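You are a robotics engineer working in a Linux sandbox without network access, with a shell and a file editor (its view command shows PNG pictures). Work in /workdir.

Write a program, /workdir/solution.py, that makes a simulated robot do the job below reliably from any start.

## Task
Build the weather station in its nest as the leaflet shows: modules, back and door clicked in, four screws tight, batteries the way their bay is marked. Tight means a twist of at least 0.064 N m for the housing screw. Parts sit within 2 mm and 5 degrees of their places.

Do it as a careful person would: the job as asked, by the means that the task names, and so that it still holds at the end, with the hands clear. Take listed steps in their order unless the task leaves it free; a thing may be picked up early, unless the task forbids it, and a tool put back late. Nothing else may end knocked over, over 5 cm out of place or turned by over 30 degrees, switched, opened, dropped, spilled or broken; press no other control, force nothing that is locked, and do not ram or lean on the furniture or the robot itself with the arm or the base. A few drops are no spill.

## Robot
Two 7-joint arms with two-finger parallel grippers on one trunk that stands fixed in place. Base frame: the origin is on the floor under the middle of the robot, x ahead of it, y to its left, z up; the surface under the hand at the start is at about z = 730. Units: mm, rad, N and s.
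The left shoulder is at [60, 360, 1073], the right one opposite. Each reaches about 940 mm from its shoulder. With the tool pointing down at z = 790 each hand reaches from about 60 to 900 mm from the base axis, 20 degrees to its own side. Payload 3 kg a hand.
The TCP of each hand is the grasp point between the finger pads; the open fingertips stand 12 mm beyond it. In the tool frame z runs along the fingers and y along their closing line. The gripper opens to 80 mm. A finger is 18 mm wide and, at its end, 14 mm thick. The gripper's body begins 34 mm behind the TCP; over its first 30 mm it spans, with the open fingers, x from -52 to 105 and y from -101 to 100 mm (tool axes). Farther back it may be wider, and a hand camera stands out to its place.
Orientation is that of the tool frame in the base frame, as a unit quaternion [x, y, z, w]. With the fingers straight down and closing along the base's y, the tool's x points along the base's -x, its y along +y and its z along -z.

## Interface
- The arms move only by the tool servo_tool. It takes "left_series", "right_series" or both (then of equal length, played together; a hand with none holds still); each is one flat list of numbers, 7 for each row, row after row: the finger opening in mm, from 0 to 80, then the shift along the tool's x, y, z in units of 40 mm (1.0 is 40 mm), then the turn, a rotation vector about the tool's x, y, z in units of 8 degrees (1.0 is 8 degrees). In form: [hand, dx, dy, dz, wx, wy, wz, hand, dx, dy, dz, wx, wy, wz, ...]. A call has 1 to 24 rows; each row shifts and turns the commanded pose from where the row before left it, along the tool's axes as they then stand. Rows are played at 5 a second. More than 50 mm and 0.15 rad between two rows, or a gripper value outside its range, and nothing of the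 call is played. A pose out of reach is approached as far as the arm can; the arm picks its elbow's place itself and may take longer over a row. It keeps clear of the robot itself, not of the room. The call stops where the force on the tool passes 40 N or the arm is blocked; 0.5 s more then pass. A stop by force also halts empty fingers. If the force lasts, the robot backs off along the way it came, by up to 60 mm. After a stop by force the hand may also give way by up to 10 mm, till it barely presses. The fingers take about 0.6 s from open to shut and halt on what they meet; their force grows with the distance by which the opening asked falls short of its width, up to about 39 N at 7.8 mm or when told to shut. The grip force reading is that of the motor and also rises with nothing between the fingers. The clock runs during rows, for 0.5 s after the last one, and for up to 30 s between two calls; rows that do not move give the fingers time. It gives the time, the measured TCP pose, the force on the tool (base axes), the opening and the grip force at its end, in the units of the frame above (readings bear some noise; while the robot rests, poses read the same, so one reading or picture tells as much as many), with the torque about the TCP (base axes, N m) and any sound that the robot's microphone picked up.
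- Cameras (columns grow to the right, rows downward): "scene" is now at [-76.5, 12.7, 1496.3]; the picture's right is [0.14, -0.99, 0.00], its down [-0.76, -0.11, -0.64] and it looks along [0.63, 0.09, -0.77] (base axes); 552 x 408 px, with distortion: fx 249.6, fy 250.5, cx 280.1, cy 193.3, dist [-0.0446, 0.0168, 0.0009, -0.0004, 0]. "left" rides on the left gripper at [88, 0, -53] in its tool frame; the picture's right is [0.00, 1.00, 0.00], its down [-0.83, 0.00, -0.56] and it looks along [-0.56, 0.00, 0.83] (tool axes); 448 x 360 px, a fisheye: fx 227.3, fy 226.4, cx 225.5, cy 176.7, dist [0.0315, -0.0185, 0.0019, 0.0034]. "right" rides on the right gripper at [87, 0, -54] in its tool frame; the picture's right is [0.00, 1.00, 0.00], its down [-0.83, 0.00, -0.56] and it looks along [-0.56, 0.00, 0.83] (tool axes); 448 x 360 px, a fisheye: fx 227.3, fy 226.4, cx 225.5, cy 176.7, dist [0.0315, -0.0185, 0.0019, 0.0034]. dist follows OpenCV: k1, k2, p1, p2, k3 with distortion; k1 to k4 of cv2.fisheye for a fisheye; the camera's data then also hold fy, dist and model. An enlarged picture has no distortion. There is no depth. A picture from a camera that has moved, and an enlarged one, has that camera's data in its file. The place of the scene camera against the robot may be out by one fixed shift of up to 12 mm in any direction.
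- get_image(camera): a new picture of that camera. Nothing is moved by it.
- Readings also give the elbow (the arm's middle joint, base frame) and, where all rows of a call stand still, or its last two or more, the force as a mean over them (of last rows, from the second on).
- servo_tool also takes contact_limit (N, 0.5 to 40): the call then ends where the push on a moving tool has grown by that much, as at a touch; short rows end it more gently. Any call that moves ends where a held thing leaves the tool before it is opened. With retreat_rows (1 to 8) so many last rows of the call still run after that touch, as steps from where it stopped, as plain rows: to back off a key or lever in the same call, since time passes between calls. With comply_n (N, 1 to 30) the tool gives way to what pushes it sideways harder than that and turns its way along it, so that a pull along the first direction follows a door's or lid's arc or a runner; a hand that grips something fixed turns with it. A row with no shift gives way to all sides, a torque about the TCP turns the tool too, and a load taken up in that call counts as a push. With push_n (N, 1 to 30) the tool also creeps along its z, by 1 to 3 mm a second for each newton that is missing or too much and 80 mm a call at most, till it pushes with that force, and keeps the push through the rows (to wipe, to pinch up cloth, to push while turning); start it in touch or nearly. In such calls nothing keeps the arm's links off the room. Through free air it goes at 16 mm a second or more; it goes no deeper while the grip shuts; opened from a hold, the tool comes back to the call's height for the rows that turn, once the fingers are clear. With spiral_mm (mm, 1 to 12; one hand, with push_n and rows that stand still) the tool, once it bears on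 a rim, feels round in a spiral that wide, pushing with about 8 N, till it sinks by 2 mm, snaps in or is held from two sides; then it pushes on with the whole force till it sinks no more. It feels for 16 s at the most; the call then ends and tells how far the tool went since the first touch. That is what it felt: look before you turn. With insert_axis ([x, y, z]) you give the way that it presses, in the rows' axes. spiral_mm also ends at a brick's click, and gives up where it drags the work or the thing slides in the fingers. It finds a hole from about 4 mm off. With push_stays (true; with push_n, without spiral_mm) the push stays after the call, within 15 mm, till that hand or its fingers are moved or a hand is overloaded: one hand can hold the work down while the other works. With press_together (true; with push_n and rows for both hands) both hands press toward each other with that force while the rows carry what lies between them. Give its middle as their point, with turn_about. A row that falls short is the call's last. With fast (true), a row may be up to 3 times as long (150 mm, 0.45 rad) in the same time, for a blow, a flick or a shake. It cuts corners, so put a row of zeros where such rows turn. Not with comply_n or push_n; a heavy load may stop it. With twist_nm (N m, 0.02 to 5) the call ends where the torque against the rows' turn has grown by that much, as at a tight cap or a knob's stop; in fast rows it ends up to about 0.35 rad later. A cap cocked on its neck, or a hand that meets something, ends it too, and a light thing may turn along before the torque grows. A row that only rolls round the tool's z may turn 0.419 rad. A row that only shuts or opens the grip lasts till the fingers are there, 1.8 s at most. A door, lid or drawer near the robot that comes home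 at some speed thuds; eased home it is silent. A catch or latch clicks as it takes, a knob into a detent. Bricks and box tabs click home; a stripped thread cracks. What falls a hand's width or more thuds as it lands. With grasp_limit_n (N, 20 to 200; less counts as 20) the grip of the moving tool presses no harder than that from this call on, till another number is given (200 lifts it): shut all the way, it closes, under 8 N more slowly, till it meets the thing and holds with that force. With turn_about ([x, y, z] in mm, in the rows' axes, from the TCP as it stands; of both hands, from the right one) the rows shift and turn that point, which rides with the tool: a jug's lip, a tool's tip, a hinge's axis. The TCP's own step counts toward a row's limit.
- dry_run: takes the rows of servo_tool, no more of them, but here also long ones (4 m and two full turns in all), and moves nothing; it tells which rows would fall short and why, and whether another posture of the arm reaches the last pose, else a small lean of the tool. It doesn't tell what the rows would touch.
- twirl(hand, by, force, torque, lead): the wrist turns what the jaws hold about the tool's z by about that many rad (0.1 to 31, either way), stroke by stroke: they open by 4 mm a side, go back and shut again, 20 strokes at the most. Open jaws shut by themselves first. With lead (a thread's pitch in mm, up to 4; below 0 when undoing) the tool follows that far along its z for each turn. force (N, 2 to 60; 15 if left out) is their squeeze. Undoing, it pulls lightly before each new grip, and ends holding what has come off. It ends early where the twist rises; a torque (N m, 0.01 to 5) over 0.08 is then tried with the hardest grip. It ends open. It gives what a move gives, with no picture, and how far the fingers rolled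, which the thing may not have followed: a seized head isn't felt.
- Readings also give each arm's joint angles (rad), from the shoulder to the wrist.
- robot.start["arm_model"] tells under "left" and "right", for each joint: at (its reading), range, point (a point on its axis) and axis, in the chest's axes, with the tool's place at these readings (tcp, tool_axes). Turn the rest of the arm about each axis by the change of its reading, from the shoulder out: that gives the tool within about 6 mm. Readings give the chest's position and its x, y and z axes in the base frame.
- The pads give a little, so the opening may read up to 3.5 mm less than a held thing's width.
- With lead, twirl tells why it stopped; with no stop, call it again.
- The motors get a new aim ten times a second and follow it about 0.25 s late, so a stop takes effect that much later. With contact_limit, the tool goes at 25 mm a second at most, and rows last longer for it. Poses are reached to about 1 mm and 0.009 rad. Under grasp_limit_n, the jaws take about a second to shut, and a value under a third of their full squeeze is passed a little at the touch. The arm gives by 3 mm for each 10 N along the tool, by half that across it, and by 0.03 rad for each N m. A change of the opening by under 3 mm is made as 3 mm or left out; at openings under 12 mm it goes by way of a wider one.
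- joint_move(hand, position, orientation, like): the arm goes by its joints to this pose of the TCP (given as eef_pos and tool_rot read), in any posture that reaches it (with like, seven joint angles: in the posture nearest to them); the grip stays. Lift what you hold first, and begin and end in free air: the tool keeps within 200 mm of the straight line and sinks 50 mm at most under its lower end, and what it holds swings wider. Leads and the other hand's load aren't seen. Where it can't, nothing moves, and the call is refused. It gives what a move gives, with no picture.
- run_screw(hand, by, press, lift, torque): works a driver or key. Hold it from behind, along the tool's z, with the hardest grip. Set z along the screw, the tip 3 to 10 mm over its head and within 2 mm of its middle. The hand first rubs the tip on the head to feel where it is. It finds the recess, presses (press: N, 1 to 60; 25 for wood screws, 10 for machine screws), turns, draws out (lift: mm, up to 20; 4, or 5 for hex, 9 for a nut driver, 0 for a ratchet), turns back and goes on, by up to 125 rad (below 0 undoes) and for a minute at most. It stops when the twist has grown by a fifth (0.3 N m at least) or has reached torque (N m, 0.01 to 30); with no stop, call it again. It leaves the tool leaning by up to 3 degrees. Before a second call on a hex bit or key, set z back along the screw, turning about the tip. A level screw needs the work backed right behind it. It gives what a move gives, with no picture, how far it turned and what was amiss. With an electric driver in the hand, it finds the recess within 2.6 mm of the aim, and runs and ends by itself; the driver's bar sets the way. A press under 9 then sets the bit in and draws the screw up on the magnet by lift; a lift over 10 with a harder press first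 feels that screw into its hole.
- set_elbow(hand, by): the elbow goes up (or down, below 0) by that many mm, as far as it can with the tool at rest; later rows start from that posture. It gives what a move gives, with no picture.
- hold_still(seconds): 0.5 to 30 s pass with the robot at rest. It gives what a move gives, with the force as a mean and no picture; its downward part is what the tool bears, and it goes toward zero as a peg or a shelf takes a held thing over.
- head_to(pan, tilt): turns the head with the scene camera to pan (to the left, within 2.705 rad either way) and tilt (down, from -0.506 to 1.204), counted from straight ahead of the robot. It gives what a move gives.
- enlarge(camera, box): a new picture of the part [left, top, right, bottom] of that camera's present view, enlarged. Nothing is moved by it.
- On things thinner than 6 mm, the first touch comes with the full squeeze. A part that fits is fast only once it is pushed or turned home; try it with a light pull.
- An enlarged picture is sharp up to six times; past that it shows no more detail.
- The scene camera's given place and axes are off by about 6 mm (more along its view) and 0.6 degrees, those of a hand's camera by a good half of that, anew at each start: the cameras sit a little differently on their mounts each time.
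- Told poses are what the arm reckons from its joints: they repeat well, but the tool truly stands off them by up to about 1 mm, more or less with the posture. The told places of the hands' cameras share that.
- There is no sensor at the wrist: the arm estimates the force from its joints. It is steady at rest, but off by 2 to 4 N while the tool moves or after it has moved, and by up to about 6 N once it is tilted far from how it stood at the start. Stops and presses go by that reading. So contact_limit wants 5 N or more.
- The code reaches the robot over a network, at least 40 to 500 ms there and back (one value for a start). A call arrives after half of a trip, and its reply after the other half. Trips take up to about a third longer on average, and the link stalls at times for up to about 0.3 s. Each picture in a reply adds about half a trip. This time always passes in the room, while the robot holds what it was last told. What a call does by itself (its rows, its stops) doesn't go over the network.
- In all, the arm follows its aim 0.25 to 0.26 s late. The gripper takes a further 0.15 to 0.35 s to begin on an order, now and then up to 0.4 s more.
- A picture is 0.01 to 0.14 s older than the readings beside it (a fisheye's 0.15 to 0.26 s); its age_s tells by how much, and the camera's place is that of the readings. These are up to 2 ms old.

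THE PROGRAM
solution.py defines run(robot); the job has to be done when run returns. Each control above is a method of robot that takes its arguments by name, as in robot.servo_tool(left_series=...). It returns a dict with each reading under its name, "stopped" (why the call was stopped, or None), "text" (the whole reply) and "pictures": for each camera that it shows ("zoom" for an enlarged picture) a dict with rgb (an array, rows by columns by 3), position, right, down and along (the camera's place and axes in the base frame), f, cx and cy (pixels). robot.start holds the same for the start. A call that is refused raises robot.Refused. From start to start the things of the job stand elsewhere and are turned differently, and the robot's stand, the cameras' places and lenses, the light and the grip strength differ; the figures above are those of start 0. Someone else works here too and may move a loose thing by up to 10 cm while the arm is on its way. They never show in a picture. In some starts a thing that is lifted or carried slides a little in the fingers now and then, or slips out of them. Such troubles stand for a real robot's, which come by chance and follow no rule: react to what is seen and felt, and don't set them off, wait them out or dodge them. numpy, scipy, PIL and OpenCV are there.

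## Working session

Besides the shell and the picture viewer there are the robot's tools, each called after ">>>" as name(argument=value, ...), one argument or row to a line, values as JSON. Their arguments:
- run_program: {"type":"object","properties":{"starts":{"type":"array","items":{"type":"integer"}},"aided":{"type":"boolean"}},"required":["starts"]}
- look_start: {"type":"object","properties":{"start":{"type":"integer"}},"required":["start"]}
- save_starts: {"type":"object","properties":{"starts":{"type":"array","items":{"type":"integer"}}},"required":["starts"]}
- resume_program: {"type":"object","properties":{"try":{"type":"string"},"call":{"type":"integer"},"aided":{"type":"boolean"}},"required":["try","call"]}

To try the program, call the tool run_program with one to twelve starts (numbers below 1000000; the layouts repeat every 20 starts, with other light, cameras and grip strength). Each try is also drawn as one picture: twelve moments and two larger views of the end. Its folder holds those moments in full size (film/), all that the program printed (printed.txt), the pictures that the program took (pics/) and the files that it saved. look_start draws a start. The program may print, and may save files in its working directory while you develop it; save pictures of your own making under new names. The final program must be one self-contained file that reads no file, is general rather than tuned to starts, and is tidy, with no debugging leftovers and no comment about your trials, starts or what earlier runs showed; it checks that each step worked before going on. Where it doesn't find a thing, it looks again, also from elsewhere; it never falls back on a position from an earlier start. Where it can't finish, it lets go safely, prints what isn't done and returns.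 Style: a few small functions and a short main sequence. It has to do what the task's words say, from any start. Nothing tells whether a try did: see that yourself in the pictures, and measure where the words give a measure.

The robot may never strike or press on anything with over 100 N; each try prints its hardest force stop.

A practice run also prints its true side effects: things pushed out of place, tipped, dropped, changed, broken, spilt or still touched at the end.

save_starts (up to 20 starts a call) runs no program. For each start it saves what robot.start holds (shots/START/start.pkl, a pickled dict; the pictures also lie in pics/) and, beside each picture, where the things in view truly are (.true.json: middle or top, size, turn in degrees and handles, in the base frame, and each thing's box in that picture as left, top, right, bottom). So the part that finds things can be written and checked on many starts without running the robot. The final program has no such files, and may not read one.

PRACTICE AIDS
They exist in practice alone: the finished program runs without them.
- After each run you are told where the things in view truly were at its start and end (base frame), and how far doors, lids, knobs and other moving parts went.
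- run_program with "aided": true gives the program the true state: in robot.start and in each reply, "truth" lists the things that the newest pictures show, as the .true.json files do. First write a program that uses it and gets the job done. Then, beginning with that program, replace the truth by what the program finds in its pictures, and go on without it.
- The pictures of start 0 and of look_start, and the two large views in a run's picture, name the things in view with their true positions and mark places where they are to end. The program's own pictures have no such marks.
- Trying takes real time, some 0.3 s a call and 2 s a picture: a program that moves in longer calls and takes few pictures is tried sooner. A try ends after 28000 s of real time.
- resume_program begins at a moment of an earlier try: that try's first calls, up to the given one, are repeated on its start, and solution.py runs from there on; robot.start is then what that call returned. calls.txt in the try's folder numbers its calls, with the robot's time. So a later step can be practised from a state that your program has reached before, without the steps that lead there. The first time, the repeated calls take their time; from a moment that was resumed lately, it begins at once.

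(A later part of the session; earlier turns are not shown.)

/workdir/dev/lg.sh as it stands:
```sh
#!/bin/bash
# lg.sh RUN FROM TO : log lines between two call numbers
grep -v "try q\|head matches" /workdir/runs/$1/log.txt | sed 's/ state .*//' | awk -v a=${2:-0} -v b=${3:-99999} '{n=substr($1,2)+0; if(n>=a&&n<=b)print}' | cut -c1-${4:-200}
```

>>> run_program(
  starts=[334,351,344,342,340,341,345,348,346,349,353,355],
  aided=true,
)

```text
start 334: the program ran to its end; ended at 2831 s after 1670 calls; force stops 0; side effects: none; picture: runs/059_start334/film.png
truly, at the start (base frame, mm): display glass middle [466.0, 300.0, 747.0], turned -90.0 degrees; backlight panel middle [550.0, 300.0, 747.0], turned -90.0 degrees; speaker middle [573.0, -335.0, 745.0], turned -90.0 degrees; main board middle [668.0, -245.0, 752.0], turned -90.0 degrees; key block middle [573.0, -275.0, 749.0], turned -90.0 degrees; radio module middle [471.0, -149.0, 745.0], turned -119.0 degrees; pressure module middle [403.0, -221.0, 744.0], turned -116.0 degrees; station back housing middle [668.0, 305.0, 750.0], turned -90.0 degrees; housing screw middle [468.0, 151.0, 750.0], turned -90.0 degrees; housing screw middle [491.0, 94.0, 741.0], turned 144.0 degrees; housing screw middle [460.0, -3.0, 741.0], turned -171.0 degrees; housing screw middle [468.0, 49.0, 750.0], turned -90.0 degrees; battery door middle [483.0, -210.0, 749.0], turned -90.0 degrees; black and copper battery middle [370.0, -275.0, 745.0], turned 85.0 degrees; black and copper battery middle [403.0, -361.0, 745.0], turned -13.0 degrees; screw rack middle [468.0, 100.0, 743.0], turned 0.0 degrees
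truly, at the end (base frame, mm): display glass middle [568.0, 41.0, 750.0], turned -91.0 degrees; backlight panel middle [568.0, 41.0, 753.0], turned -91.0 degrees; speaker middle [566.0, -71.0, 756.0], turned -104.0 degrees; main board middle [567.0, 23.0, 763.0], turned -91.0 degrees; key block middle [568.0, 24.0, 770.0], turned -91.0 degrees; radio module middle [567.0, -5.0, 766.0], turned -91.0 degrees; pressure module middle [566.0, -33.0, 765.0], turned -91.0 degrees; station back housing middle [567.0, 26.0, 768.0], turned -91.0 degrees; housing screw middle [550.0, 132.0, 776.0], turned 143.0 degrees; housing screw middle [538.0, -70.0, 776.0], turned 104.0 degrees; battery door middle [568.0, 93.0, 781.0], turned -91.0 degrees; black and copper battery middle [577.0, 93.0, 770.0], turned -91.0 degrees; black and copper battery middle [559.0, 93.0, 770.0], turned -92.0 degrees; battery cradle middle [473.0, -315.0, 742.0], turned -90.0 degrees; glass rest middle [508.0, 300.0, 742.0], turned -90.0 degrees; blue plug middle [624.0, -450.0, 736.0], turned 0.0 degrees
#535 k5 Trying again: the radio module has slipped out.
#1448 k12 Trying again: the fingers have no room at the battery.
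#1666 k15 The weather station is built.
#1670 k15 real 2908 s, cpu 209 s, sim 2830 s

start 351: the program ran to its end; ended at 2851 s after 1674 calls; force stops 1, the hardest at 40 N; side effects: none; picture: runs/059_start351/film.png
truly, at the start (base frame, mm): display glass middle [516.0, 350.0, 747.0], turned -90.0 degrees; backlight panel middle [600.0, 350.0, 747.0], turned -90.0 degrees; speaker middle [561.0, -217.0, 745.0], turned 8.0 degrees; main board middle [718.0, -195.0, 752.0], turned -90.0 degrees; key block middle [642.0, -266.0, 749.0], turned -128.0 degrees; radio module middle [443.0, -173.0, 745.0], turned 69.0 degrees; pressure module middle [531.0, -105.0, 744.0], turned -27.0 degrees; station back housing middle [718.0, 355.0, 750.0], turned -90.0 degrees; housing screw middle [535.0, 17.0, 741.0], turned -150.0 degrees; housing screw middle [518.0, 167.0, 750.0], turned -90.0 degrees; housing screw middle [517.0, 52.0, 741.0], turned 174.0 degrees; battery door middle [533.0, -160.0, 749.0], turned -90.0 degrees; black and copper battery middle [554.0, -349.0, 742.0], turned 61.0 degrees; black and copper battery middle [700.0, -307.0, 745.0], turned 67.0 degrees; battery cradle middle [523.0, -265.0, 742.0], turned -90.0 degrees; glass rest middle [558.0, 350.0, 742.0], turned -90.0 degrees
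truly, at the end (base frame, mm): display glass middle [617.0, 89.0, 750.0], turned -90.0 degrees; backlight panel middle [617.0, 89.0, 753.0], turned -90.0 degrees; speaker middle [618.0, -23.0, 756.0], turned -65.0 degrees; main board middle [618.0, 71.0, 763.0], turned -90.0 degrees; key block middle [617.0, 72.0, 770.0], turned -90.0 degrees; radio module middle [618.0, 43.0, 766.0], turned -90.0 degrees; pressure module middle [618.0, 15.0, 765.0], turned 1.0 degrees; station back housing middle [617.0, 74.0, 768.0], turned -90.0 degrees; housing screw middle [635.0, 180.0, 776.0], turned -70.0 degrees; housing screw middle [599.0, 179.0, 776.0], turned 138.0 degrees; battery door middle [617.0, 141.0, 781.0], turned -90.0 degrees; black and copper battery middle [608.0, 141.0, 770.0], turned -89.0 degrees; black and copper battery middle [626.0, 141.0, 771.0], turned -90.0 degrees; glass rest middle [558.0, 350.0, 742.0], turned -90.0 degrees; battery cradle middle [523.0, -265.0, 742.0], turned -90.0 degrees; shield roof middle [695.0, 548.0, 738.0], turned -90.0 degrees
#208 k1 Trying again: the left hand was stopped: stopped in row 4 (left hand): the held thing left the tool; the commanded pose is now the measured one.
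#1162 k12 Trying again: the right hand was stopped: stopped in row 2 (right hand): the force on the tool passed its limit at 40 N (the readings are from after the stop); the commanded pose is now the measured one.
#1397 k12 Trying again: the right hand was stopped: stopped in row 4 (right hand): the held thing left the tool; the commanded pose is now the measured one.
#1448 k12 Trying again: the right hand was stopped: stopped in row 4 (right hand): the held thing left the tool; the commanded pose is now the measured one.
#1671 k15 The weather station is built.
#1674 k15 real 2833 s, cpu 141 s, sim 2851 s

start 344: the program ran to its end; ended at 2775 s after 1746 calls; force stops 0; side effects: none; picture: runs/059_start344/film.png
truly, at the start (base frame, mm): display glass middle [566.0, 250.0, 747.0], turned -90.0 degrees; backlight panel middle [650.0, 250.0, 747.0], turned -90.0 degrees; speaker middle [673.0, -385.0, 745.0], turned -90.0 degrees; main board middle [768.0, -295.0, 752.0], turned -90.0 degrees; key block middle [644.0, -337.0, 749.0], turned -179.0 degrees; radio module middle [799.0, -1.0, 745.0], turned -24.0 degrees; pressure module middle [781.0, -404.0, 744.0], turned 37.0 degrees; station back housing middle [768.0, 255.0, 750.0], turned -90.0 degrees; battery door middle [583.0, -260.0, 749.0], turned -90.0 degrees; black and copper battery middle [706.0, -259.0, 745.0], turned 107.0 degrees; black and copper battery middle [584.0, -423.0, 745.0], turned 148.0 degrees; screw rack middle [568.0, 50.0, 743.0], turned 0.0 degrees; battery cradle middle [573.0, -365.0, 742.0], turned -90.0 degrees; cross screwdriver middle [518.0, -110.0, 753.0], turned -90.0 degrees; cover rest middle [583.0, -260.0, 742.0], turned -90.0 degrees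; station front housing middle [668.0, -25.0, 761.0], turned -90.0 degrees
truly, at the end (base frame, mm): display glass middle [670.0, -11.0, 750.0], turned -90.0 degrees; backlight panel middle [670.0, -12.0, 753.0], turned -90.0 degrees; speaker middle [670.0, -124.0, 756.0], turned -175.0 degrees; main board middle [670.0, -29.0, 763.0], turned -91.0 degrees; key block middle [670.0, -28.0, 770.0], turned -90.0 degrees; radio module middle [670.0, -57.0, 766.0], turned -91.0 degrees; pressure module middle [670.0, -85.0, 765.0], turned 0.0 degrees; station back housing middle [670.0, -27.0, 768.0], turned -90.0 degrees; housing screw middle [653.0, 79.0, 776.0], turned 118.0 degrees; battery door middle [671.0, 40.0, 781.0], turned -90.0 degrees; black and copper battery middle [680.0, 40.0, 770.0], turned -91.0 degrees; black and copper battery middle [662.0, 40.0, 771.0], turned -91.0 degrees; battery cradle middle [573.0, -365.0, 742.0], turned -90.0 degrees; cover rest middle [583.0, -260.0, 742.0], turned -90.0 degrees; blue plug middle [724.0, -500.0, 736.0], turned 0.0 degrees; glass rest middle [608.0, 250.0, 742.0], turned -90.0 degrees
#912 k10 Trying again: the fingers have no room at the screw.
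#937 k10 Trying again: the fingers have no room at the screw.
#962 k10 Trying again: the fingers have no room at the screw.
#983 k10 Trying again: the fingers have no room at the screw.
#1012 k10 Trying again: the fingers have no room at the screw.
#1037 k10 Trying again: the fingers have no room at the screw.
#1064 k10 Trying again: the fingers have no room at the screw.
#1743 k15 The weather station is built.
#1746 k15 real 2804 s, cpu 135 s, sim 2775 s

start 342: the program ran to its end; ended at 2819 s after 1902 calls; force stops 1, the hardest at 40 N; side effects: none; picture: runs/059_start342/film.png
truly, at the start (base frame, mm): display glass middle [416.0, 300.0, 747.0], turned -90.0 degrees; backlight panel middle [500.0, 300.0, 747.0], turned -90.0 degrees; speaker middle [506.0, -340.0, 745.0], turned 28.0 degrees; main board middle [618.0, -245.0, 752.0], turned -90.0 degrees; key block middle [531.0, -260.0, 749.0], turned -80.0 degrees; radio module middle [406.0, -400.0, 741.0], turned 6.0 degrees; pressure module middle [374.0, -392.0, 737.0], turned -179.0 degrees; station back housing middle [670.0, 335.0, 747.0], turned 8.0 degrees; housing screw middle [436.0, -50.0, 741.0], turned 97.0 degrees; housing screw middle [418.0, 117.0, 750.0], turned -90.0 degrees; housing screw middle [442.0, 31.0, 741.0], turned 162.0 degrees; housing screw middle [411.0, -52.0, 741.0], turned -157.0 degrees; battery door middle [433.0, -210.0, 749.0], turned -90.0 degrees; black and copper battery middle [665.0, -108.0, 745.0], turned 3.0 degrees; black and copper battery middle [355.0, -204.0, 745.0], turned -46.0 degrees; station front housing middle [518.0, 25.0, 761.0], turned -90.0 degrees
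truly, at the end (base frame, mm): display glass middle [518.0, 38.0, 750.0], turned -90.0 degrees; backlight panel middle [518.0, 38.0, 753.0], turned -90.0 degrees; speaker middle [519.0, -74.0, 756.0], turned -28.0 degrees; main board middle [518.0, 20.0, 763.0], turned -90.0 degrees; key block middle [519.0, 21.0, 770.0], turned -90.0 degrees; radio module middle [518.0, -8.0, 766.0], turned -91.0 degrees; pressure module middle [518.0, -36.0, 765.0], turned 90.0 degrees; station back housing middle [519.0, 23.0, 768.0], turned -90.0 degrees; housing screw middle [501.0, 129.0, 776.0], turned 113.0 degrees; housing screw middle [537.0, 129.0, 776.0], turned -104.0 degrees; housing screw middle [491.0, -73.0, 776.0], turned 93.0 degrees; housing screw middle [547.0, -73.0, 776.0], turned -116.0 degrees; battery door middle [519.0, 90.0, 781.0], turned -90.0 degrees; black and copper battery middle [528.0, 90.0, 770.0], turned -89.0 degrees; black and copper battery middle [509.0, 90.0, 770.0], turned -89.0 degrees; battery cradle middle [423.0, -315.0, 742.0], turned -90.0 degrees
#136 k0 Trying again: the left hand was stopped: stopped in row 9 (left hand): the held thing left the tool; the commanded pose is now the measured one.
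#178 k0 Trying again: the left hand was stopped: stopped in row 2 (left hand): the held thing left the tool; the commanded pose is now the measured one.
#384 k1 Trying again: the left hand was stopped: stopped in row 4 (left hand): the held thing left the tool; the commanded pose is now the measured one.
#685 k5 Trying again: the right hand was stopped: stopped in row 2 (right hand): the force on the tool passed its limit at 40 N (the readings are from after the stop); the commanded pose is now the measured one.
#833 k6 Trying again: the left hand was stopped: stopped in row 4 (left hand): the held thing left the tool; the commanded pose is now the measured one.
#1565 k12 Trying again: the screwdriver has slid in the fingers.
#1898 k15 The weather station is built.
#1902 k15 real 2941 s, cpu 212 s, sim 2819 s

start 340: the program ran to its end; ended at 2102 s after 1409 calls; force stops 0; side effects: none; picture: runs/059_start340/film.png
truly, at the start (base frame, mm): display glass middle [466.0, 350.0, 747.0], turned -90.0 degrees; backlight panel middle [550.0, 350.0, 747.0], turned -90.0 degrees; speaker middle [563.0, -278.0, 745.0], turned -109.0 degrees; main board middle [668.0, -195.0, 752.0], turned -90.0 degrees; key block middle [606.0, -220.0, 749.0], turned 24.0 degrees; radio module middle [673.0, -63.0, 745.0], turned -158.0 degrees; pressure module middle [626.0, -79.0, 744.0], turned 35.0 degrees; station back housing middle [668.0, 355.0, 750.0], turned -90.0 degrees; housing screw middle [461.0, -21.0, 741.0], turned 53.0 degrees; housing screw middle [472.0, 28.0, 741.0], turned 149.0 degrees; housing screw middle [484.0, -34.0, 741.0], turned 178.0 degrees; battery door middle [483.0, -160.0, 749.0], turned -90.0 degrees; black and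 copper battery middle [477.0, -90.0, 745.0], turned 123.0 degrees; black and copper battery middle [619.0, -320.0, 745.0], turned 78.0 degrees; circuit board rest middle [668.0, -195.0, 742.0], turned -90.0 degrees; glass rest middle [508.0, 350.0, 742.0], turned -90.0 degrees
truly, at the end (base frame, mm): display glass middle [567.0, 89.0, 750.0], turned -89.0 degrees; backlight panel middle [567.0, 89.0, 753.0], turned -89.0 degrees; speaker middle [569.0, -22.0, 756.0], turned -169.0 degrees; main board middle [568.0, 72.0, 763.0], turned -89.0 degrees; key block middle [568.0, 73.0, 770.0], turned 91.0 degrees; radio module middle [568.0, 44.0, 766.0], turned -89.0 degrees; pressure module middle [569.0, 16.0, 765.0], turned 1.0 degrees; station back housing middle [568.0, 75.0, 768.0], turned -89.0 degrees; housing screw middle [584.0, 181.0, 776.0], turned -104.0 degrees; housing screw middle [597.0, -21.0, 776.0], turned 123.0 degrees; housing screw middle [541.0, -22.0, 776.0], turned 128.0 degrees; housing screw middle [548.0, 180.0, 776.0], turned -47.0 degrees; battery door middle [567.0, 142.0, 781.0], turned -89.0 degrees; black and copper battery middle [557.0, 141.0, 770.0], turned -89.0 degrees; black and copper battery middle [576.0, 142.0, 770.0], turned -88.0 degrees; glass rest middle [511.0, 350.0, 742.0], turned -90.0 degrees
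#1406 k15 The weather station is built.
#1409 k15 real 2437 s, cpu 107 s, sim 2102 s

start 341: the program ran to its end; ended at 3829 s after 2096 calls; force stops 2, the hardest at 60 N; side effects: none; picture: runs/059_start341/film.png
truly, at the start (base frame, mm): display glass middle [516.0, 350.0, 747.0], turned -90.0 degrees; backlight panel middle [600.0, 350.0, 747.0], turned -90.0 degrees; speaker middle [590.0, -265.0, 745.0], turned 125.0 degrees; main board middle [718.0, -195.0, 752.0], turned -90.0 degrees; key block middle [623.0, -225.0, 749.0], turned -90.0 degrees; radio module middle [516.0, -68.0, 745.0], turned 117.0 degrees; pressure module middle [794.0, -195.0, 737.0], turned 163.0 degrees; station back housing middle [718.0, 355.0, 750.0], turned -90.0 degrees; housing screw middle [518.0, 201.0, 750.0], turned -90.0 degrees; housing screw middle [518.0, 167.0, 750.0], turned -90.0 degrees; housing screw middle [533.0, -6.0, 741.0], turned -132.0 degrees; housing screw middle [545.0, 82.0, 741.0], turned 90.0 degrees; battery door middle [533.0, -160.0, 749.0], turned -90.0 degrees; black and copper battery middle [603.0, -329.0, 745.0], turned 155.0 degrees; black and copper battery middle [725.0, -62.0, 745.0], turned 65.0 degrees; screw rack middle [518.0, 150.0, 743.0], turned 0.0 degrees
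truly, at the end (base frame, mm): display glass middle [618.0, 90.0, 750.0], turned -90.0 degrees; backlight panel middle [618.0, 90.0, 753.0], turned -90.0 degrees; speaker middle [618.0, -22.0, 756.0], turned 58.0 degrees; main board middle [617.0, 73.0, 763.0], turned -90.0 degrees; key block middle [617.0, 74.0, 770.0], turned -90.0 degrees; radio module middle [618.0, 45.0, 766.0], turned -90.0 degrees; pressure module middle [618.0, 17.0, 765.0], turned -90.0 degrees; station back housing middle [618.0, 75.0, 768.0], turned -90.0 degrees; housing screw middle [635.0, 181.0, 776.0], turned -131.0 degrees; housing screw middle [590.0, -21.0, 776.0], turned 122.0 degrees; housing screw middle [599.0, 181.0, 776.0], turned -6.0 degrees; battery door middle [618.0, 142.0, 781.0], turned -90.0 degrees; black and copper battery middle [608.0, 142.0, 770.0], turned -90.0 degrees; black and copper battery middle [627.0, 142.0, 770.0], turned -89.0 degrees; glass rest middle [558.0, 350.0, 742.0], turned -90.0 degrees; battery cradle middle [523.0, -265.0, 742.0], turned -90.0 degrees
#504 k4 Trying again: the fingers have no room at the key block.
#602 k4 Trying again: the fingers have no room at the key block.
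#768 k4 Trying again: the key block can't be brought to lie well.
#834 k4 Trying again: the right hand was stopped: stopped in row 2 (right hand): the force on the tool passed its limit at 40 N (the readings are from after the stop); the commanded pose is now the measured one.
#858 k4 Trying again: the fingers have no room at the key block.
#2093 k15 The weather station is built.
#2096 k15 real 3522 s, cpu 276 s, sim 3829 s

start 345: the program ran to its end; ended at 2803 s after 1684 calls; force stops 1, the hardest at 44 N; side effects: none; picture: runs/059_start345/film.png
truly, at the start (base frame, mm): display glass middle [566.0, 200.0, 747.0], turned -90.0 degrees; backlight panel middle [650.0, 200.0, 747.0], turned -90.0 degrees; speaker middle [701.0, -419.0, 745.0], turned 100.0 degrees; main board middle [768.0, -345.0, 752.0], turned -90.0 degrees; key block middle [673.0, -375.0, 749.0], turned -90.0 degrees; radio module middle [806.0, -80.0, 745.0], turned -81.0 degrees; pressure module middle [630.0, -497.0, 736.0], turned -70.0 degrees; station back housing middle [830.0, 264.0, 748.0], turned 176.0 degrees; housing screw middle [558.0, -146.0, 741.0], turned 116.0 degrees; housing screw middle [564.0, -108.0, 741.0], turned 177.0 degrees; housing screw middle [592.0, -4.0, 741.0], turned -112.0 degrees; battery door middle [583.0, -310.0, 749.0], turned -90.0 degrees; black and copper battery middle [633.0, -320.0, 745.0], turned -115.0 degrees; black and copper battery middle [524.0, -315.0, 745.0], turned 122.0 degrees; glass rest middle [608.0, 200.0, 742.0], turned -90.0 degrees; screw rack middle [568.0, 0.0, 743.0], turned 0.0 degrees
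truly, at the end (base frame, mm): display glass middle [667.0, -61.0, 750.0], turned -90.0 degrees; backlight panel middle [667.0, -61.0, 753.0], turned -90.0 degrees; speaker middle [667.0, -173.0, 756.0], turned 68.0 degrees; main board middle [667.0, -79.0, 763.0], turned -90.0 degrees; key block middle [667.0, -78.0, 770.0], turned -90.0 degrees; radio module middle [667.0, -107.0, 766.0], turned -90.0 degrees; pressure module middle [667.0, -135.0, 765.0], turned -89.0 degrees; station back housing middle [667.0, -76.0, 768.0], turned -90.0 degrees; housing screw middle [639.0, -172.0, 776.0], turned 137.0 degrees; housing screw middle [695.0, -172.0, 776.0], turned 113.0 degrees; housing screw middle [649.0, 30.0, 776.0], turned -55.0 degrees; battery door middle [667.0, -9.0, 781.0], turned -90.0 degrees; black and copper battery middle [676.0, -9.0, 770.0], turned -90.0 degrees; black and copper battery middle [658.0, -9.0, 770.0], turned -91.0 degrees; battery cradle middle [573.0, -415.0, 742.0], turned -90.0 degrees; cover rest middle [583.0, -310.0, 742.0], turned -90.0 degrees
#1680 k15 The weather station is built.
#1684 k15 real 2821 s, cpu 144 s, sim 2803 s

start 348: the program ran to its end; ended at 1302 s after 956 calls; force stops 0; side effects: none; picture: runs/059_start348/film.png
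truly, at the start (base frame, mm): display glass middle [566.0, 200.0, 747.0], turned -90.0 degrees; backlight panel middle [650.0, 200.0, 747.0], turned -90.0 degrees; speaker middle [702.0, -443.0, 745.0], turned -71.0 degrees; main board middle [768.0, -345.0, 752.0], turned -90.0 degrees; key block middle [644.0, -380.0, 749.0], turned -76.0 degrees; radio module middle [799.0, -105.0, 745.0], turned 54.0 degrees; pressure module middle [506.0, -499.0, 737.0], turned 100.0 degrees; station back housing middle [768.0, 205.0, 750.0], turned -90.0 degrees; battery door middle [583.0, -310.0, 749.0], turned -90.0 degrees; black and copper battery middle [509.0, -356.0, 745.0], turned -130.0 degrees; black and copper battery middle [711.0, -389.0, 745.0], turned -88.0 degrees; battery cradle middle [573.0, -415.0, 742.0], turned -90.0 degrees; screw rack middle [568.0, 0.0, 743.0], turned 0.0 degrees; cover rest middle [583.0, -310.0, 742.0], turned -90.0 degrees; cross screwdriver middle [518.0, -160.0, 753.0], turned -90.0 degrees; glass rest middle [608.0, 200.0, 742.0], turned -90.0 degrees
truly, at the end (base frame, mm): display glass middle [669.0, -59.0, 750.0], turned -90.0 degrees; backlight panel middle [669.0, -59.0, 753.0], turned -90.0 degrees; speaker middle [668.0, -171.0, 756.0], turned -97.0 degrees; main board middle [669.0, -77.0, 763.0], turned -90.0 degrees; key block middle [669.0, -76.0, 770.0], turned -91.0 degrees; radio module middle [669.0, -105.0, 766.0], turned -90.0 degrees; pressure module middle [668.0, -133.0, 765.0], turned 89.0 degrees; station back housing middle [668.0, -74.0, 768.0], turned -90.0 degrees; battery door middle [583.0, -310.0, 749.0], turned -90.0 degrees; black and copper battery middle [509.0, -356.0, 745.0], turned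 -130.0 degrees; black and copper battery middle [711.0, -389.0, 745.0], turned -88.0 degrees; battery cradle middle [573.0, -415.0, 742.0], turned -90.0 degrees; cover rest middle [583.0, -310.0, 742.0], turned -90.0 degrees; blue plug middle [724.0, -550.0, 736.0], turned 0.0 degrees; spacer middle [734.0, 500.0, 743.0], turned -90.0 degrees; shield roof middle [745.0, 398.0, 738.0], turned -90.0 degrees
#955 k9 Stopped, because no screw is to be found. Not done: the screws; the batteries and the door.
#956 k9 real 1270 s, cpu 109 s, sim 1302 s

start 346: the program ran to its end; ended at 1213 s after 866 calls; force stops 0; side effects: none; picture: runs/059_start346/film.png
truly, at the start (base frame, mm): display glass middle [516.0, 250.0, 747.0], turned -90.0 degrees; backlight panel middle [600.0, 250.0, 747.0], turned -90.0 degrees; speaker middle [646.0, -362.0, 745.0], turned 107.0 degrees; main board middle [718.0, -295.0, 752.0], turned -90.0 degrees; key block middle [602.0, -357.0, 749.0], turned -32.0 degrees; radio module middle [785.0, -270.0, 743.0], turned 140.0 degrees; pressure module middle [430.0, -394.0, 744.0], turned 147.0 degrees; station back housing middle [718.0, 255.0, 750.0], turned -90.0 degrees; housing screw middle [518.0, 101.0, 750.0], turned -90.0 degrees; housing screw middle [509.0, -146.0, 741.0], turned 136.0 degrees; housing screw middle [535.0, -136.0, 741.0], turned -154.0 degrees; housing screw middle [507.0, -70.0, 741.0], turned -119.0 degrees; battery door middle [533.0, -260.0, 749.0], turned -90.0 degrees; black and copper battery middle [734.0, -152.0, 745.0], turned -158.0 degrees; black and copper battery middle [577.0, -465.0, 737.0], turned 128.0 degrees; battery cradle middle [523.0, -365.0, 742.0],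 turned -90.0 degrees
truly, at the end (base frame, mm): display glass middle [619.0, -10.0, 750.0], turned -90.0 degrees; backlight panel middle [618.0, -9.0, 753.0], turned -90.0 degrees; speaker middle [521.0, 409.0, 740.0], turned -164.0 degrees; main board middle [718.0, -295.0, 752.0], turned -90.0 degrees; key block middle [602.0, -357.0, 749.0], turned -32.0 degrees; radio module middle [785.0, -270.0, 743.0], turned 141.0 degrees; pressure module middle [430.0, -394.0, 744.0], turned 147.0 degrees; station back housing middle [718.0, 255.0, 750.0], turned -90.0 degrees; housing screw middle [509.0, -146.0, 741.0], turned 136.0 degrees; housing screw middle [535.0, -136.0, 741.0], turned -154.0 degrees; housing screw middle [507.0, -70.0, 741.0], turned -119.0 degrees; battery door middle [533.0, -260.0, 749.0], turned -90.0 degrees; black and copper battery middle [734.0, -152.0, 745.0], turned -158.0 degrees; black and copper battery middle [577.0, -465.0, 737.0], turned 128.0 degrees; battery cradle middle [523.0, -365.0, 742.0], turned -90.0 degrees; blue plug middle [674.0, -500.0, 736.0], turned 0.0 degrees
#272 k2 Trying again: the right hand was stopped: stopped in row 7 (right hand): the held thing left the tool; the commanded pose is now the measured one.
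#320 k2 Trying again: the speaker was not gripped.
#381 k2 Trying again: the speaker was not gripped.
#440 k2 Trying again: the speaker was not gripped.
#499 k2 Trying again: the speaker was not gripped.
#560 k2 Trying again: the speaker was not gripped.
#620 k2 Trying again: the speaker was not gripped.
#679 k2 Trying again: the speaker was not gripped.
#740 k2 Trying again: the speaker was not gripped.
#800 k2 Trying again: the speaker was not gripped.
#860 k2 Trying again: the speaker was not gripped.
#864 k2 Trying again: the left hand was stopped: stopped in row 5 (left hand): the held thing left the tool; the commanded pose is now the measured one.
#864 k2 Stopped, because it went wrong again and again. Not done: the inner parts and the back; the screws; the batteries and the door.
#866 k2 real 1073 s, cpu 73 s, sim 1213 s

start 349: the program ran to its end; ended at 2521 s after 1485 calls; force stops 0; side effects: none; picture: runs/059_start349/film.png
truly, at the start (base frame, mm): display glass middle [466.0, 200.0, 747.0], turned -90.0 degrees; backlight panel middle [550.0, 200.0, 747.0], turned -90.0 degrees; speaker middle [590.0, -437.0, 745.0], turned 44.0 degrees; main board middle [668.0, -345.0, 752.0], turned -90.0 degrees; key block middle [573.0, -375.0, 749.0], turned -90.0 degrees; radio module middle [639.0, -243.0, 745.0], turned 51.0 degrees; pressure module middle [702.0, -70.0, 744.0], turned -157.0 degrees; station back housing middle [668.0, 205.0, 750.0], turned -90.0 degrees; housing screw middle [470.0, -82.0, 741.0], turned -68.0 degrees; housing screw middle [479.0, -137.0, 741.0], turned -100.0 degrees; battery door middle [483.0, -310.0, 749.0], turned -90.0 degrees; black and copper battery middle [417.0, -324.0, 745.0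], turned 68.0 degrees; black and copper battery middle [411.0, -402.0, 745.0], turned -148.0 degrees; cover rest middle [483.0, -310.0, 742.0], turned -90.0 degrees; battery cradle middle [473.0, -415.0, 742.0], turned -90.0 degrees; glass rest middle [508.0, 200.0, 742.0], turned -90.0 degrees
truly, at the end (base frame, mm): display glass middle [568.0, -59.0, 750.0], turned -89.0 degrees; backlight panel middle [568.0, -59.0, 753.0], turned -89.0 degrees; speaker middle [568.0, -171.0, 756.0], turned -46.0 degrees; main board middle [568.0, -77.0, 763.0], turned -90.0 degrees; key block middle [568.0, -76.0, 770.0], turned -90.0 degrees; radio module middle [568.0, -105.0, 766.0], turned -90.0 degrees; pressure module middle [568.0, -133.0, 765.0], turned -90.0 degrees; station back housing middle [568.0, -74.0, 768.0], turned -90.0 degrees; housing screw middle [585.0, 32.0, 776.0], turned -103.0 degrees; housing screw middle [596.0, -170.0, 776.0], turned 81.0 degrees; housing screw middle [549.0, 32.0, 776.0], turned -88.0 degrees; battery door middle [483.0, -310.0, 749.0], turned -90.0 degrees; black and copper battery middle [417.0, -324.0, 745.0], turned 68.0 degrees; black and copper battery middle [411.0, -402.0, 745.0], turned -148.0 degrees; cross screwdriver middle [400.0, 489.0, 738.0], turned -81.0 degrees; battery cradle middle [473.0, -415.0, 742.0], turned -90.0 degrees
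#210 k1 Trying again: the left hand was stopped: stopped in row 9 (left hand): the held thing left the tool; the commanded pose is now the measured one.
#436 k3 Trying again: the right hand was stopped: stopped in row 6 (right hand): the held thing left the tool; the commanded pose is now the measured one.
#920 k9 Trying again: the fingers have no room at the screw.
#951 k9 Trying again: the fingers have no room at the screw.
#978 k9 Trying again: the fingers have no room at the screw.
#1427 k12 Trying again: the left hand was stopped: stopped in row 13 (left hand): the held thing left the tool; the commanded pose is now the measured one.
#1433 k12 Trying again: the left hand fell short of its aim.
#1438 k12 Trying again: the left hand fell short of its aim.
#1443 k12 Trying again: the left hand fell short of its aim.
#1448 k12 Trying again: the left hand fell short of its aim.
#1453 k12 Trying again: the left hand fell short of its aim.
#1458 k12 Trying again: the left hand fell short of its aim.
#1463 k12 Trying again: the left hand fell short of its aim.
#1468 k12 Trying again: the left hand fell short of its aim.
#1473 k12 Trying again: the left hand fell short of its aim.
#1478 k12 Trying again: the left hand fell short of its aim.
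#1483 k12 Trying again: the left hand fell short of its aim.
#1483 k12 Stopped, because it went wrong again and again. Not done: the screws; the batteries and the door.
#1485 k12 real 2441 s, cpu 126 s, sim 2521 s

start 353: the program ran to its end; ended at 2366 s after 1386 calls; force stops 0; side effects: none; picture: runs/059_start353/film.png
truly, at the start (base frame, mm): display glass middle [466.0, 400.0, 747.0], turned -90.0 degrees; backlight panel middle [550.0, 400.0, 747.0], turned -90.0 degrees; speaker middle [564.0, -251.0, 745.0], turned 79.0 degrees; main board middle [668.0, -145.0, 752.0], turned -90.0 degrees; key block middle [547.0, -175.0, 749.0], turned 135.0 degrees; radio module middle [519.0, -297.0, 742.0], turned 132.0 degrees; pressure module middle [396.0, -207.0, 744.0], turned 173.0 degrees; station back housing middle [668.0, 405.0, 750.0], turned -90.0 degrees; housing screw middle [468.0, 251.0, 750.0], turned -90.0 degrees; housing screw middle [484.0, 103.0, 741.0], turned -123.0 degrees; housing screw middle [477.0, 59.0, 741.0], turned -79.0 degrees; housing screw middle [468.0, 149.0, 750.0], turned -90.0 degrees; battery door middle [483.0, -110.0, 749.0], turned -90.0 degrees; black and copper battery middle [415.0, -147.0, 745.0], turned 102.0 degrees; black and copper battery middle [594.0, -126.0, 745.0], turned 161.0 degrees; screw rack middle [468.0, 200.0, 743.0], turned 0.0 degrees
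truly, at the end (base frame, mm): display glass middle [569.0, 141.0, 750.0], turned -89.0 degrees; backlight panel middle [569.0, 141.0, 753.0], turned -89.0 degrees; speaker middle [570.0, 29.0, 756.0], turned 14.0 degrees; main board middle [569.0, 123.0, 763.0], turned -89.0 degrees; key block middle [570.0, 124.0, 770.0], turned 91.0 degrees; radio module middle [570.0, 95.0, 766.0], turned -89.0 degrees; pressure module middle [570.0, 67.0, 765.0], turned -179.0 degrees; station back housing middle [569.0, 126.0, 768.0], turned -89.0 degrees; housing screw middle [586.0, 232.0, 776.0], turned -122.0 degrees; housing screw middle [598.0, 30.0, 776.0], turned 114.0 degrees; housing screw middle [542.0, 30.0, 776.0], turned -110.0 degrees; housing screw middle [550.0, 232.0, 776.0], turned -89.0 degrees; battery door middle [568.0, 193.0, 781.0], turned -89.0 degrees; black and copper battery middle [577.0, 193.0, 770.0], turned -90.0 degrees; black and copper battery middle [559.0, 193.0, 770.0], turned -89.0 degrees; glass rest middle [508.0, 400.0, 742.0], turned -90.0 degrees
#1383 k15 The weather station is built.
#1386 k15 real 2472 s, cpu 115 s, sim 2366 s

start 355: the program ran to its end; ended at 2130 s after 1429 calls; force stops 0; side effects: none; picture: runs/059_start355/film.png
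truly, at the start (base frame, mm): display glass middle [566.0, 300.0, 747.0], turned -90.0 degrees; backlight panel middle [650.0, 300.0, 747.0], turned -90.0 degrees; speaker middle [673.0, -335.0, 745.0], turned -90.0 degrees; main board middle [768.0, -245.0, 752.0], turned -90.0 degrees; key block middle [636.0, -296.0, 749.0], turned 171.0 degrees; radio module middle [607.0, -375.0, 745.0], turned 125.0 degrees; pressure module middle [499.0, -188.0, 744.0], turned -148.0 degrees; station back housing middle [794.0, 277.0, 750.0], turned -91.0 degrees; housing screw middle [581.0, -100.0, 741.0], turned -58.0 degrees; housing screw middle [570.0, -24.0, 741.0], turned 164.0 degrees; housing screw middle [568.0, 83.0, 750.0], turned -90.0 degrees; housing screw middle [590.0, 15.0, 741.0], turned -53.0 degrees; battery door middle [583.0, -210.0, 749.0], turned -90.0 degrees; black and copper battery middle [694.0, -181.0, 745.0], turned 5.0 degrees; black and copper battery middle [657.0, -416.0, 737.0], turned -23.0 degrees; screw rack middle [568.0, 100.0, 743.0], turned 0.0 degrees
truly, at the end (base frame, mm): display glass middle [668.0, 37.0, 750.0], turned -89.0 degrees; backlight panel middle [668.0, 37.0, 753.0], turned -89.0 degrees; speaker middle [669.0, -74.0, 756.0], turned -166.0 degrees; main board middle [668.0, 19.0, 763.0], turned -89.0 degrees; key block middle [668.0, 21.0, 770.0], turned -89.0 degrees; radio module middle [668.0, -9.0, 766.0], turned -89.0 degrees; pressure module middle [669.0, -37.0, 765.0], turned -90.0 degrees; station back housing middle [668.0, 23.0, 768.0], turned -89.0 degrees; housing screw middle [685.0, 129.0, 776.0], turned -111.0 degrees; housing screw middle [697.0, -73.0, 776.0], turned 114.0 degrees;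 housing screw middle [649.0, 128.0, 776.0], turned -94.0 degrees; housing screw middle [641.0, -74.0, 776.0], turned 82.0 degrees; battery door middle [667.0, 90.0, 781.0], turned -89.0 degrees; black and copper battery middle [658.0, 89.0, 770.0], turned -89.0 degrees; black and copper battery middle [676.0, 90.0, 771.0], turned -90.0 degrees; battery cradle middle [573.0, -315.0, 742.0], turned -90.0 degrees
#1426 k15 The weather station is built.
#1429 k15 real 2314 s, cpu 104 s, sim 2130 s
```

```bash
cd /workdir && dev/lg.sh 059_start346 225 450 230
```

```text
#230 260s   fit check_seated BACKLIGHT q0.99 moved [-0.2  0.5  0.6] [-0.1 -0.1  0.2] [619.2  -8.5 752.1] lean[-0.1 -0. ] yaw0.3 TRUE d=[1.2 0.3 0.6] yaw-90.0 tilt0
#230 260s MOUNT 2 speaker
#243 272s   hand matches 0.41[ 648. -361.] 0.09[ 585. -463.]
#247 276s   identify right SPEAKER s0.41 q0.84 [ 647.4 -360.8  738.7] lean[ 0.2 -0.2] yaw18.5 TRUE d=[1.4 1.2 0.2] yaw107.0 tilt0
#251 280s   fit locate FRONT q0.71 moved [ 0.2  0.1 -0.1] [-0.  -0.1 -0.1] [619.6 -23.9 744.9] lean[-0.1  0. ] yaw-0.0 TRUE d=[0.6 1.1 1.4] yaw-90.0 tilt0
#251 280s  TAKE speaker fit right pitch 0 placer right twist 4 stretch 510 open 24
#256 286s   fit take SPEAKER q0.87 moved [ 0.1 -0.  -0.2] [-0.1  0.5 -0.6] [ 647.4 -360.8  738.6] lean[0.1 0.3] yaw47.9 TRUE d=[1.5 1.2 0.1] yaw107.0 tilt0
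#268 298s   lower right left -0.2 err [ 0.5 -0.1 -0.2] [-0.2  0.2 -0.1] [ 648.  -360.9  759.5] lean[-0.2  0.2] yaw48 F [0.0, 1.5, 2.1]
#269 300s   gripped right speaker fit w 13.5 slip [ 0.1  0.  -0. ] [0.  0.4 0. ]
#271 301s   fit check_load SPEAKER q0.93 moved [-0.2 -0.4 -0.5] [-0.1 -0.5 -0. ]
#271 301s     slip [-0.1 -0.4 -0.5] [-0.1 -0.1 -0. ] w 13.5 TRUE d=[1.  0.6 0.6] yaw107.0 tilt0
#272 303s     servo_tool right  [619.3, -119.6, 813.6] F [2.0, -0.7, 1.1] T [0.04, 0.25, 0.11] stopped in row 7 (right hand): the held thing left the tool; the commanded pose is now the measured one
#272 303s PRINT Trying again: the right hand was stopped: stopped in row 7 (right hand): the held thing left the tool; the commanded pose is now the measured one.
#273 304s MOUNT 2 speaker
#275 306s   hand matches 0.34[ 621. -180.] 0.25[530. -37.] 0.23[ 610. -174.] 0.23[520. -28.]
#279 314s   identify right SPEAKER s0.34 q0.79 [ 626.  -181.2  741.8] lean[  89.8 -150.5] yaw-139.9 TRUE d=[ 1.5  0.5 -9.7] yaw76.0 tilt0
#279 314s   identify right SPEAKER s0.26 q0.65 [ 624.9 -181.1  740.6] lean[ 38.  135.6] yaw65.3 TRUE d=[ 4.9 -0.2 -9.5] yaw76.0 tilt0
#283 319s   fit locate FRONT q0.70 moved [-0.4  0.1  0.4] [-0.  -0.  -0.2] [619.2 -23.9 745.3] lean[-0.1 -0. ] yaw-0.2 TRUE d=[0.2 1.2 1.8] yaw-90.0 tilt0
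#283 319s  TAKE speaker pass left pitch 0 placer right twist 40 stretch 705 open 36
#289 331s   fit take SPEAKER q0.71 moved [-0.4  0.2  0.4] [ 3.8 -4.1 -0.1] [ 625.2 -181.4  742.2] lean[-178.5   -6.1] yaw42.4 TRUE d=[ 1.2  0.7 -9.3] yaw76.0 tilt0
#301 344s   lower left left 0.2 err [ 0.5 -0.5  0.2] [ 0.  -0.1 -0.4] [ 625.7 -181.8  750.4] lean[ 0.  -0.1] yaw-129 F [0.4, -0.4, 2.3]
#302 345s   gripped left speaker pass w 24.6 slip [0.  0.  0.2] [-0.   0.9  0. ]
#304 346s   fit check_load SPEAKER q0.61 moved [-1.1  0.4  1.2] [ 0.2 -0.4  0. ]
#304 346s     slip [-1.1  0.4  1.4] [0.2 0.6 0. ] w 24.6 TRUE d=[  1.4   0.1 -10.5] yaw76.0 tilt0
#315 365s   lower right left -0.1 err [-0.9  0.1  0.4] [-0.   0.1 -0.1] [518.3 -17.2 930.9] lean[89.8 -0.3] yaw-0 F [0.1, -2.5, -1.4]
#320 374s PRINT Trying again: the speaker was not gripped.
#322 384s     joint_move left  [519.6, 520.6, 951.2] F [-0.7, -0.7, -0.5] T [0.05, -0.19, -0.03] 
#330 393s   lower left left 0.1 err [0.  0.4 0.1] [-0.2  0.3  0.2] [469.7 151.9 758.6] lean[-0.8  0.1] yaw-72 F [-0.9, -1.1, 0.6]
#332 396s MOUNT 2 speaker
#334 398s   hand matches 0.47[466. 154.] 0.30[543. 243.] 0.30[543. 266.] 0.29[491. 202.]
#338 404s   identify left SPEAKER s0.00 q0.88 [469.8 152.3 741.5] lean[ -87.9 -149.1] yaw96.9 TRUE d=[  0.2   0.7 -10. ] yaw135.0 tilt0
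#338 404s   identify left SPEAKER s0.47 q0.88 [469.8 152.3 741.5] lean[ -88.5 -148.8] yaw113.0 TRUE d=[ 0.2  0.7 -9.9] yaw135.0 tilt0
#338 404s   identify left SPEAKER s0.41 q0.63 [469.1 153.5 740.7] lean[130.1  59. ] yaw7.0 TRUE d=[ 1.8 -2.1 -9.5] yaw135.0 tilt0
#338 404s   identify left SPEAKER s0.29 q0.87 [469.7 152.3 737.8] lean[-0.2  0.1] yaw-1.9 TRUE d=[ 0.7  0.3 -0.7] yaw135.0 tilt0
#340 413s     joint_move left  [381.3, 521.3, 950.8] F [-1.0, -1.1, 1.1] T [-0.01, -0.15, 0.02] 
#344 419s   fit locate FRONT q0.75 moved [ 0.1  0.1 -0.3] [ 0.1 -0.1  0.2] [619.4 -23.8 745. ] lean[ 0.  -0.1] yaw0.1 TRUE d=[0.3 1.3 1.5] yaw-90.0 tilt0
#344 419s  TAKE speaker pass left pitch 0 placer right twist 13 stretch 389 open 36
#350 429s   fit take SPEAKER q0.88 moved [0.1 0.1 0.5] [ 3.1 -3.1 -2. ] [469.5 152.  742. ] lean[-160.6  -63.7] yaw39.5 TRUE d=[ 0.2  0.8 -9.4] yaw135.0 tilt0
#362 441s   lower left left 0.5 err [0.2 0.1 0.5] [ 0.1 -0.1  0.1] [469.5 152.6 750.5] lean[ 0.1 -0.1] yaw-86 F [-0.1, -1.4, 1.0]
#363 442s   gripped left speaker pass w 24.6 slip [-0.2  0.   0.5] [0.  6.8 0. ]
#365 444s   fit check_load SPEAKER q0.50 moved [0.1 0.1 1.1] [ 0.3 -1.5 -0. ]
#365 444s     slip [-0.1  0.1  1.6] [ 0.3  5.4 -0. ] w 24.6 TRUE d=[  0.3   1.  -10.1] yaw135.0 tilt1
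#376 462s   lower right left 0.4 err [ 0.4 -0.4 -0.7] [-0.1  0.   0.1] [520.  -17.5 929.2] lean[90.1  0.5] yaw0 F [-1.4, -2.7, -0.6]
#381 471s PRINT Trying again: the speaker was not gripped.
#390 486s   lower left left 0.1 err [-0.1 -0.4  0.1] [-0.4  0.4  0. ] [469.  150.6 758.5] lean[-5.5 -1.3] yaw-72 F [-0.6, -1.1, -1.4]
#392 489s MOUNT 2 speaker
#394 492s   hand matches 0.49[465. 151.] 0.28[491. 202.] 0.22[541. 215.] 0.22[504. 108.]
#398 497s   identify left SPEAKER s0.00 q0.87 [469.7 149.8 742. ] lean[ -80.7 -153. ] yaw106.0 TRUE d=[ 0.   1.2 -9.5] yaw149.0 tilt0
#398 497s   identify left SPEAKER s0.49 q0.87 [469.7 149.8 742. ] lean[ -80.6 -153.1] yaw105.6 TRUE d=[ 0.   1.2 -9.5] yaw149.0 tilt0
#398 497s   identify left SPEAKER s0.45 q0.63 [469.  150.8 740.9] lean[129.7  59.4] yaw6.3 TRUE d=[ 1.7 -1.8 -9.3] yaw149.0 tilt0
#398 497s   identify left SPEAKER s0.30 q0.84 [469.5 149.8 738.3] lean[-0.  0.] yaw-0.6 TRUE d=[ 0.5  0.8 -0.2] yaw149.0 tilt0
#403 508s   fit locate FRONT q0.79 moved [-0.2 -0.1  0.4] [ 0.   0.1 -0.1] [619.1 -23.8 745.5] lean[ 0.1 -0. ] yaw0.0 TRUE d=[0.1 1.2 1.9] yaw-90.0 tilt0
#403 508s  TAKE speaker pass left pitch 0 placer right twist 1 stretch 390 open 36
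#409 518s   fit take SPEAKER q0.93 moved [-0.1 -0.  -0.2] [ 2.4 -2.5 -1.2] [469.3 149.5 741.8] lean[-147.   -91.5] yaw46.4 TRUE d=[-0.1  1.1 -9.6] yaw149.0 tilt0
#421 530s   lower left left 0.6 err [0.1 0.6 0.6] [ 0.  -0.2 -0.1] [469.1 150.5 750.4] lean[ 0.  -0.2] yaw-73 F [-1.0, -1.6, 2.0]
#422 531s   gripped left speaker pass w 24.6 slip [-0.7  0.   0.5] [0.  6.6 0. ]
#424 532s   fit check_load SPEAKER q0.45 moved [-0.3  0.2  1.2] [ 0.3 -1.2 -0.1]
#424 532s     slip [-0.9  0.2  1.7] [ 0.3  5.4 -0.1] w 24.6 TRUE d=[  1.    0.7 -11.1] yaw149.0 tilt0
#435 551s   lower right left 0.1 err [-0.2 -0.1 -0.2] [ 0.1  0.4 -0.1] [519.2 -17.6 930.8] lean[90.3  0.1] yaw-0 F [-2.3, -1.4, -0.4]
#440 560s PRINT Trying again: the speaker was not gripped.
#449 575s   lower left left -0.7 err [ 0.6 -0.1 -0.7] [-0.2  0.  -0.1] [469.7 151.1 758.5] lean[-5.3 -1.7] yaw-72 F [-0.4, -0.8, 0.0]
```

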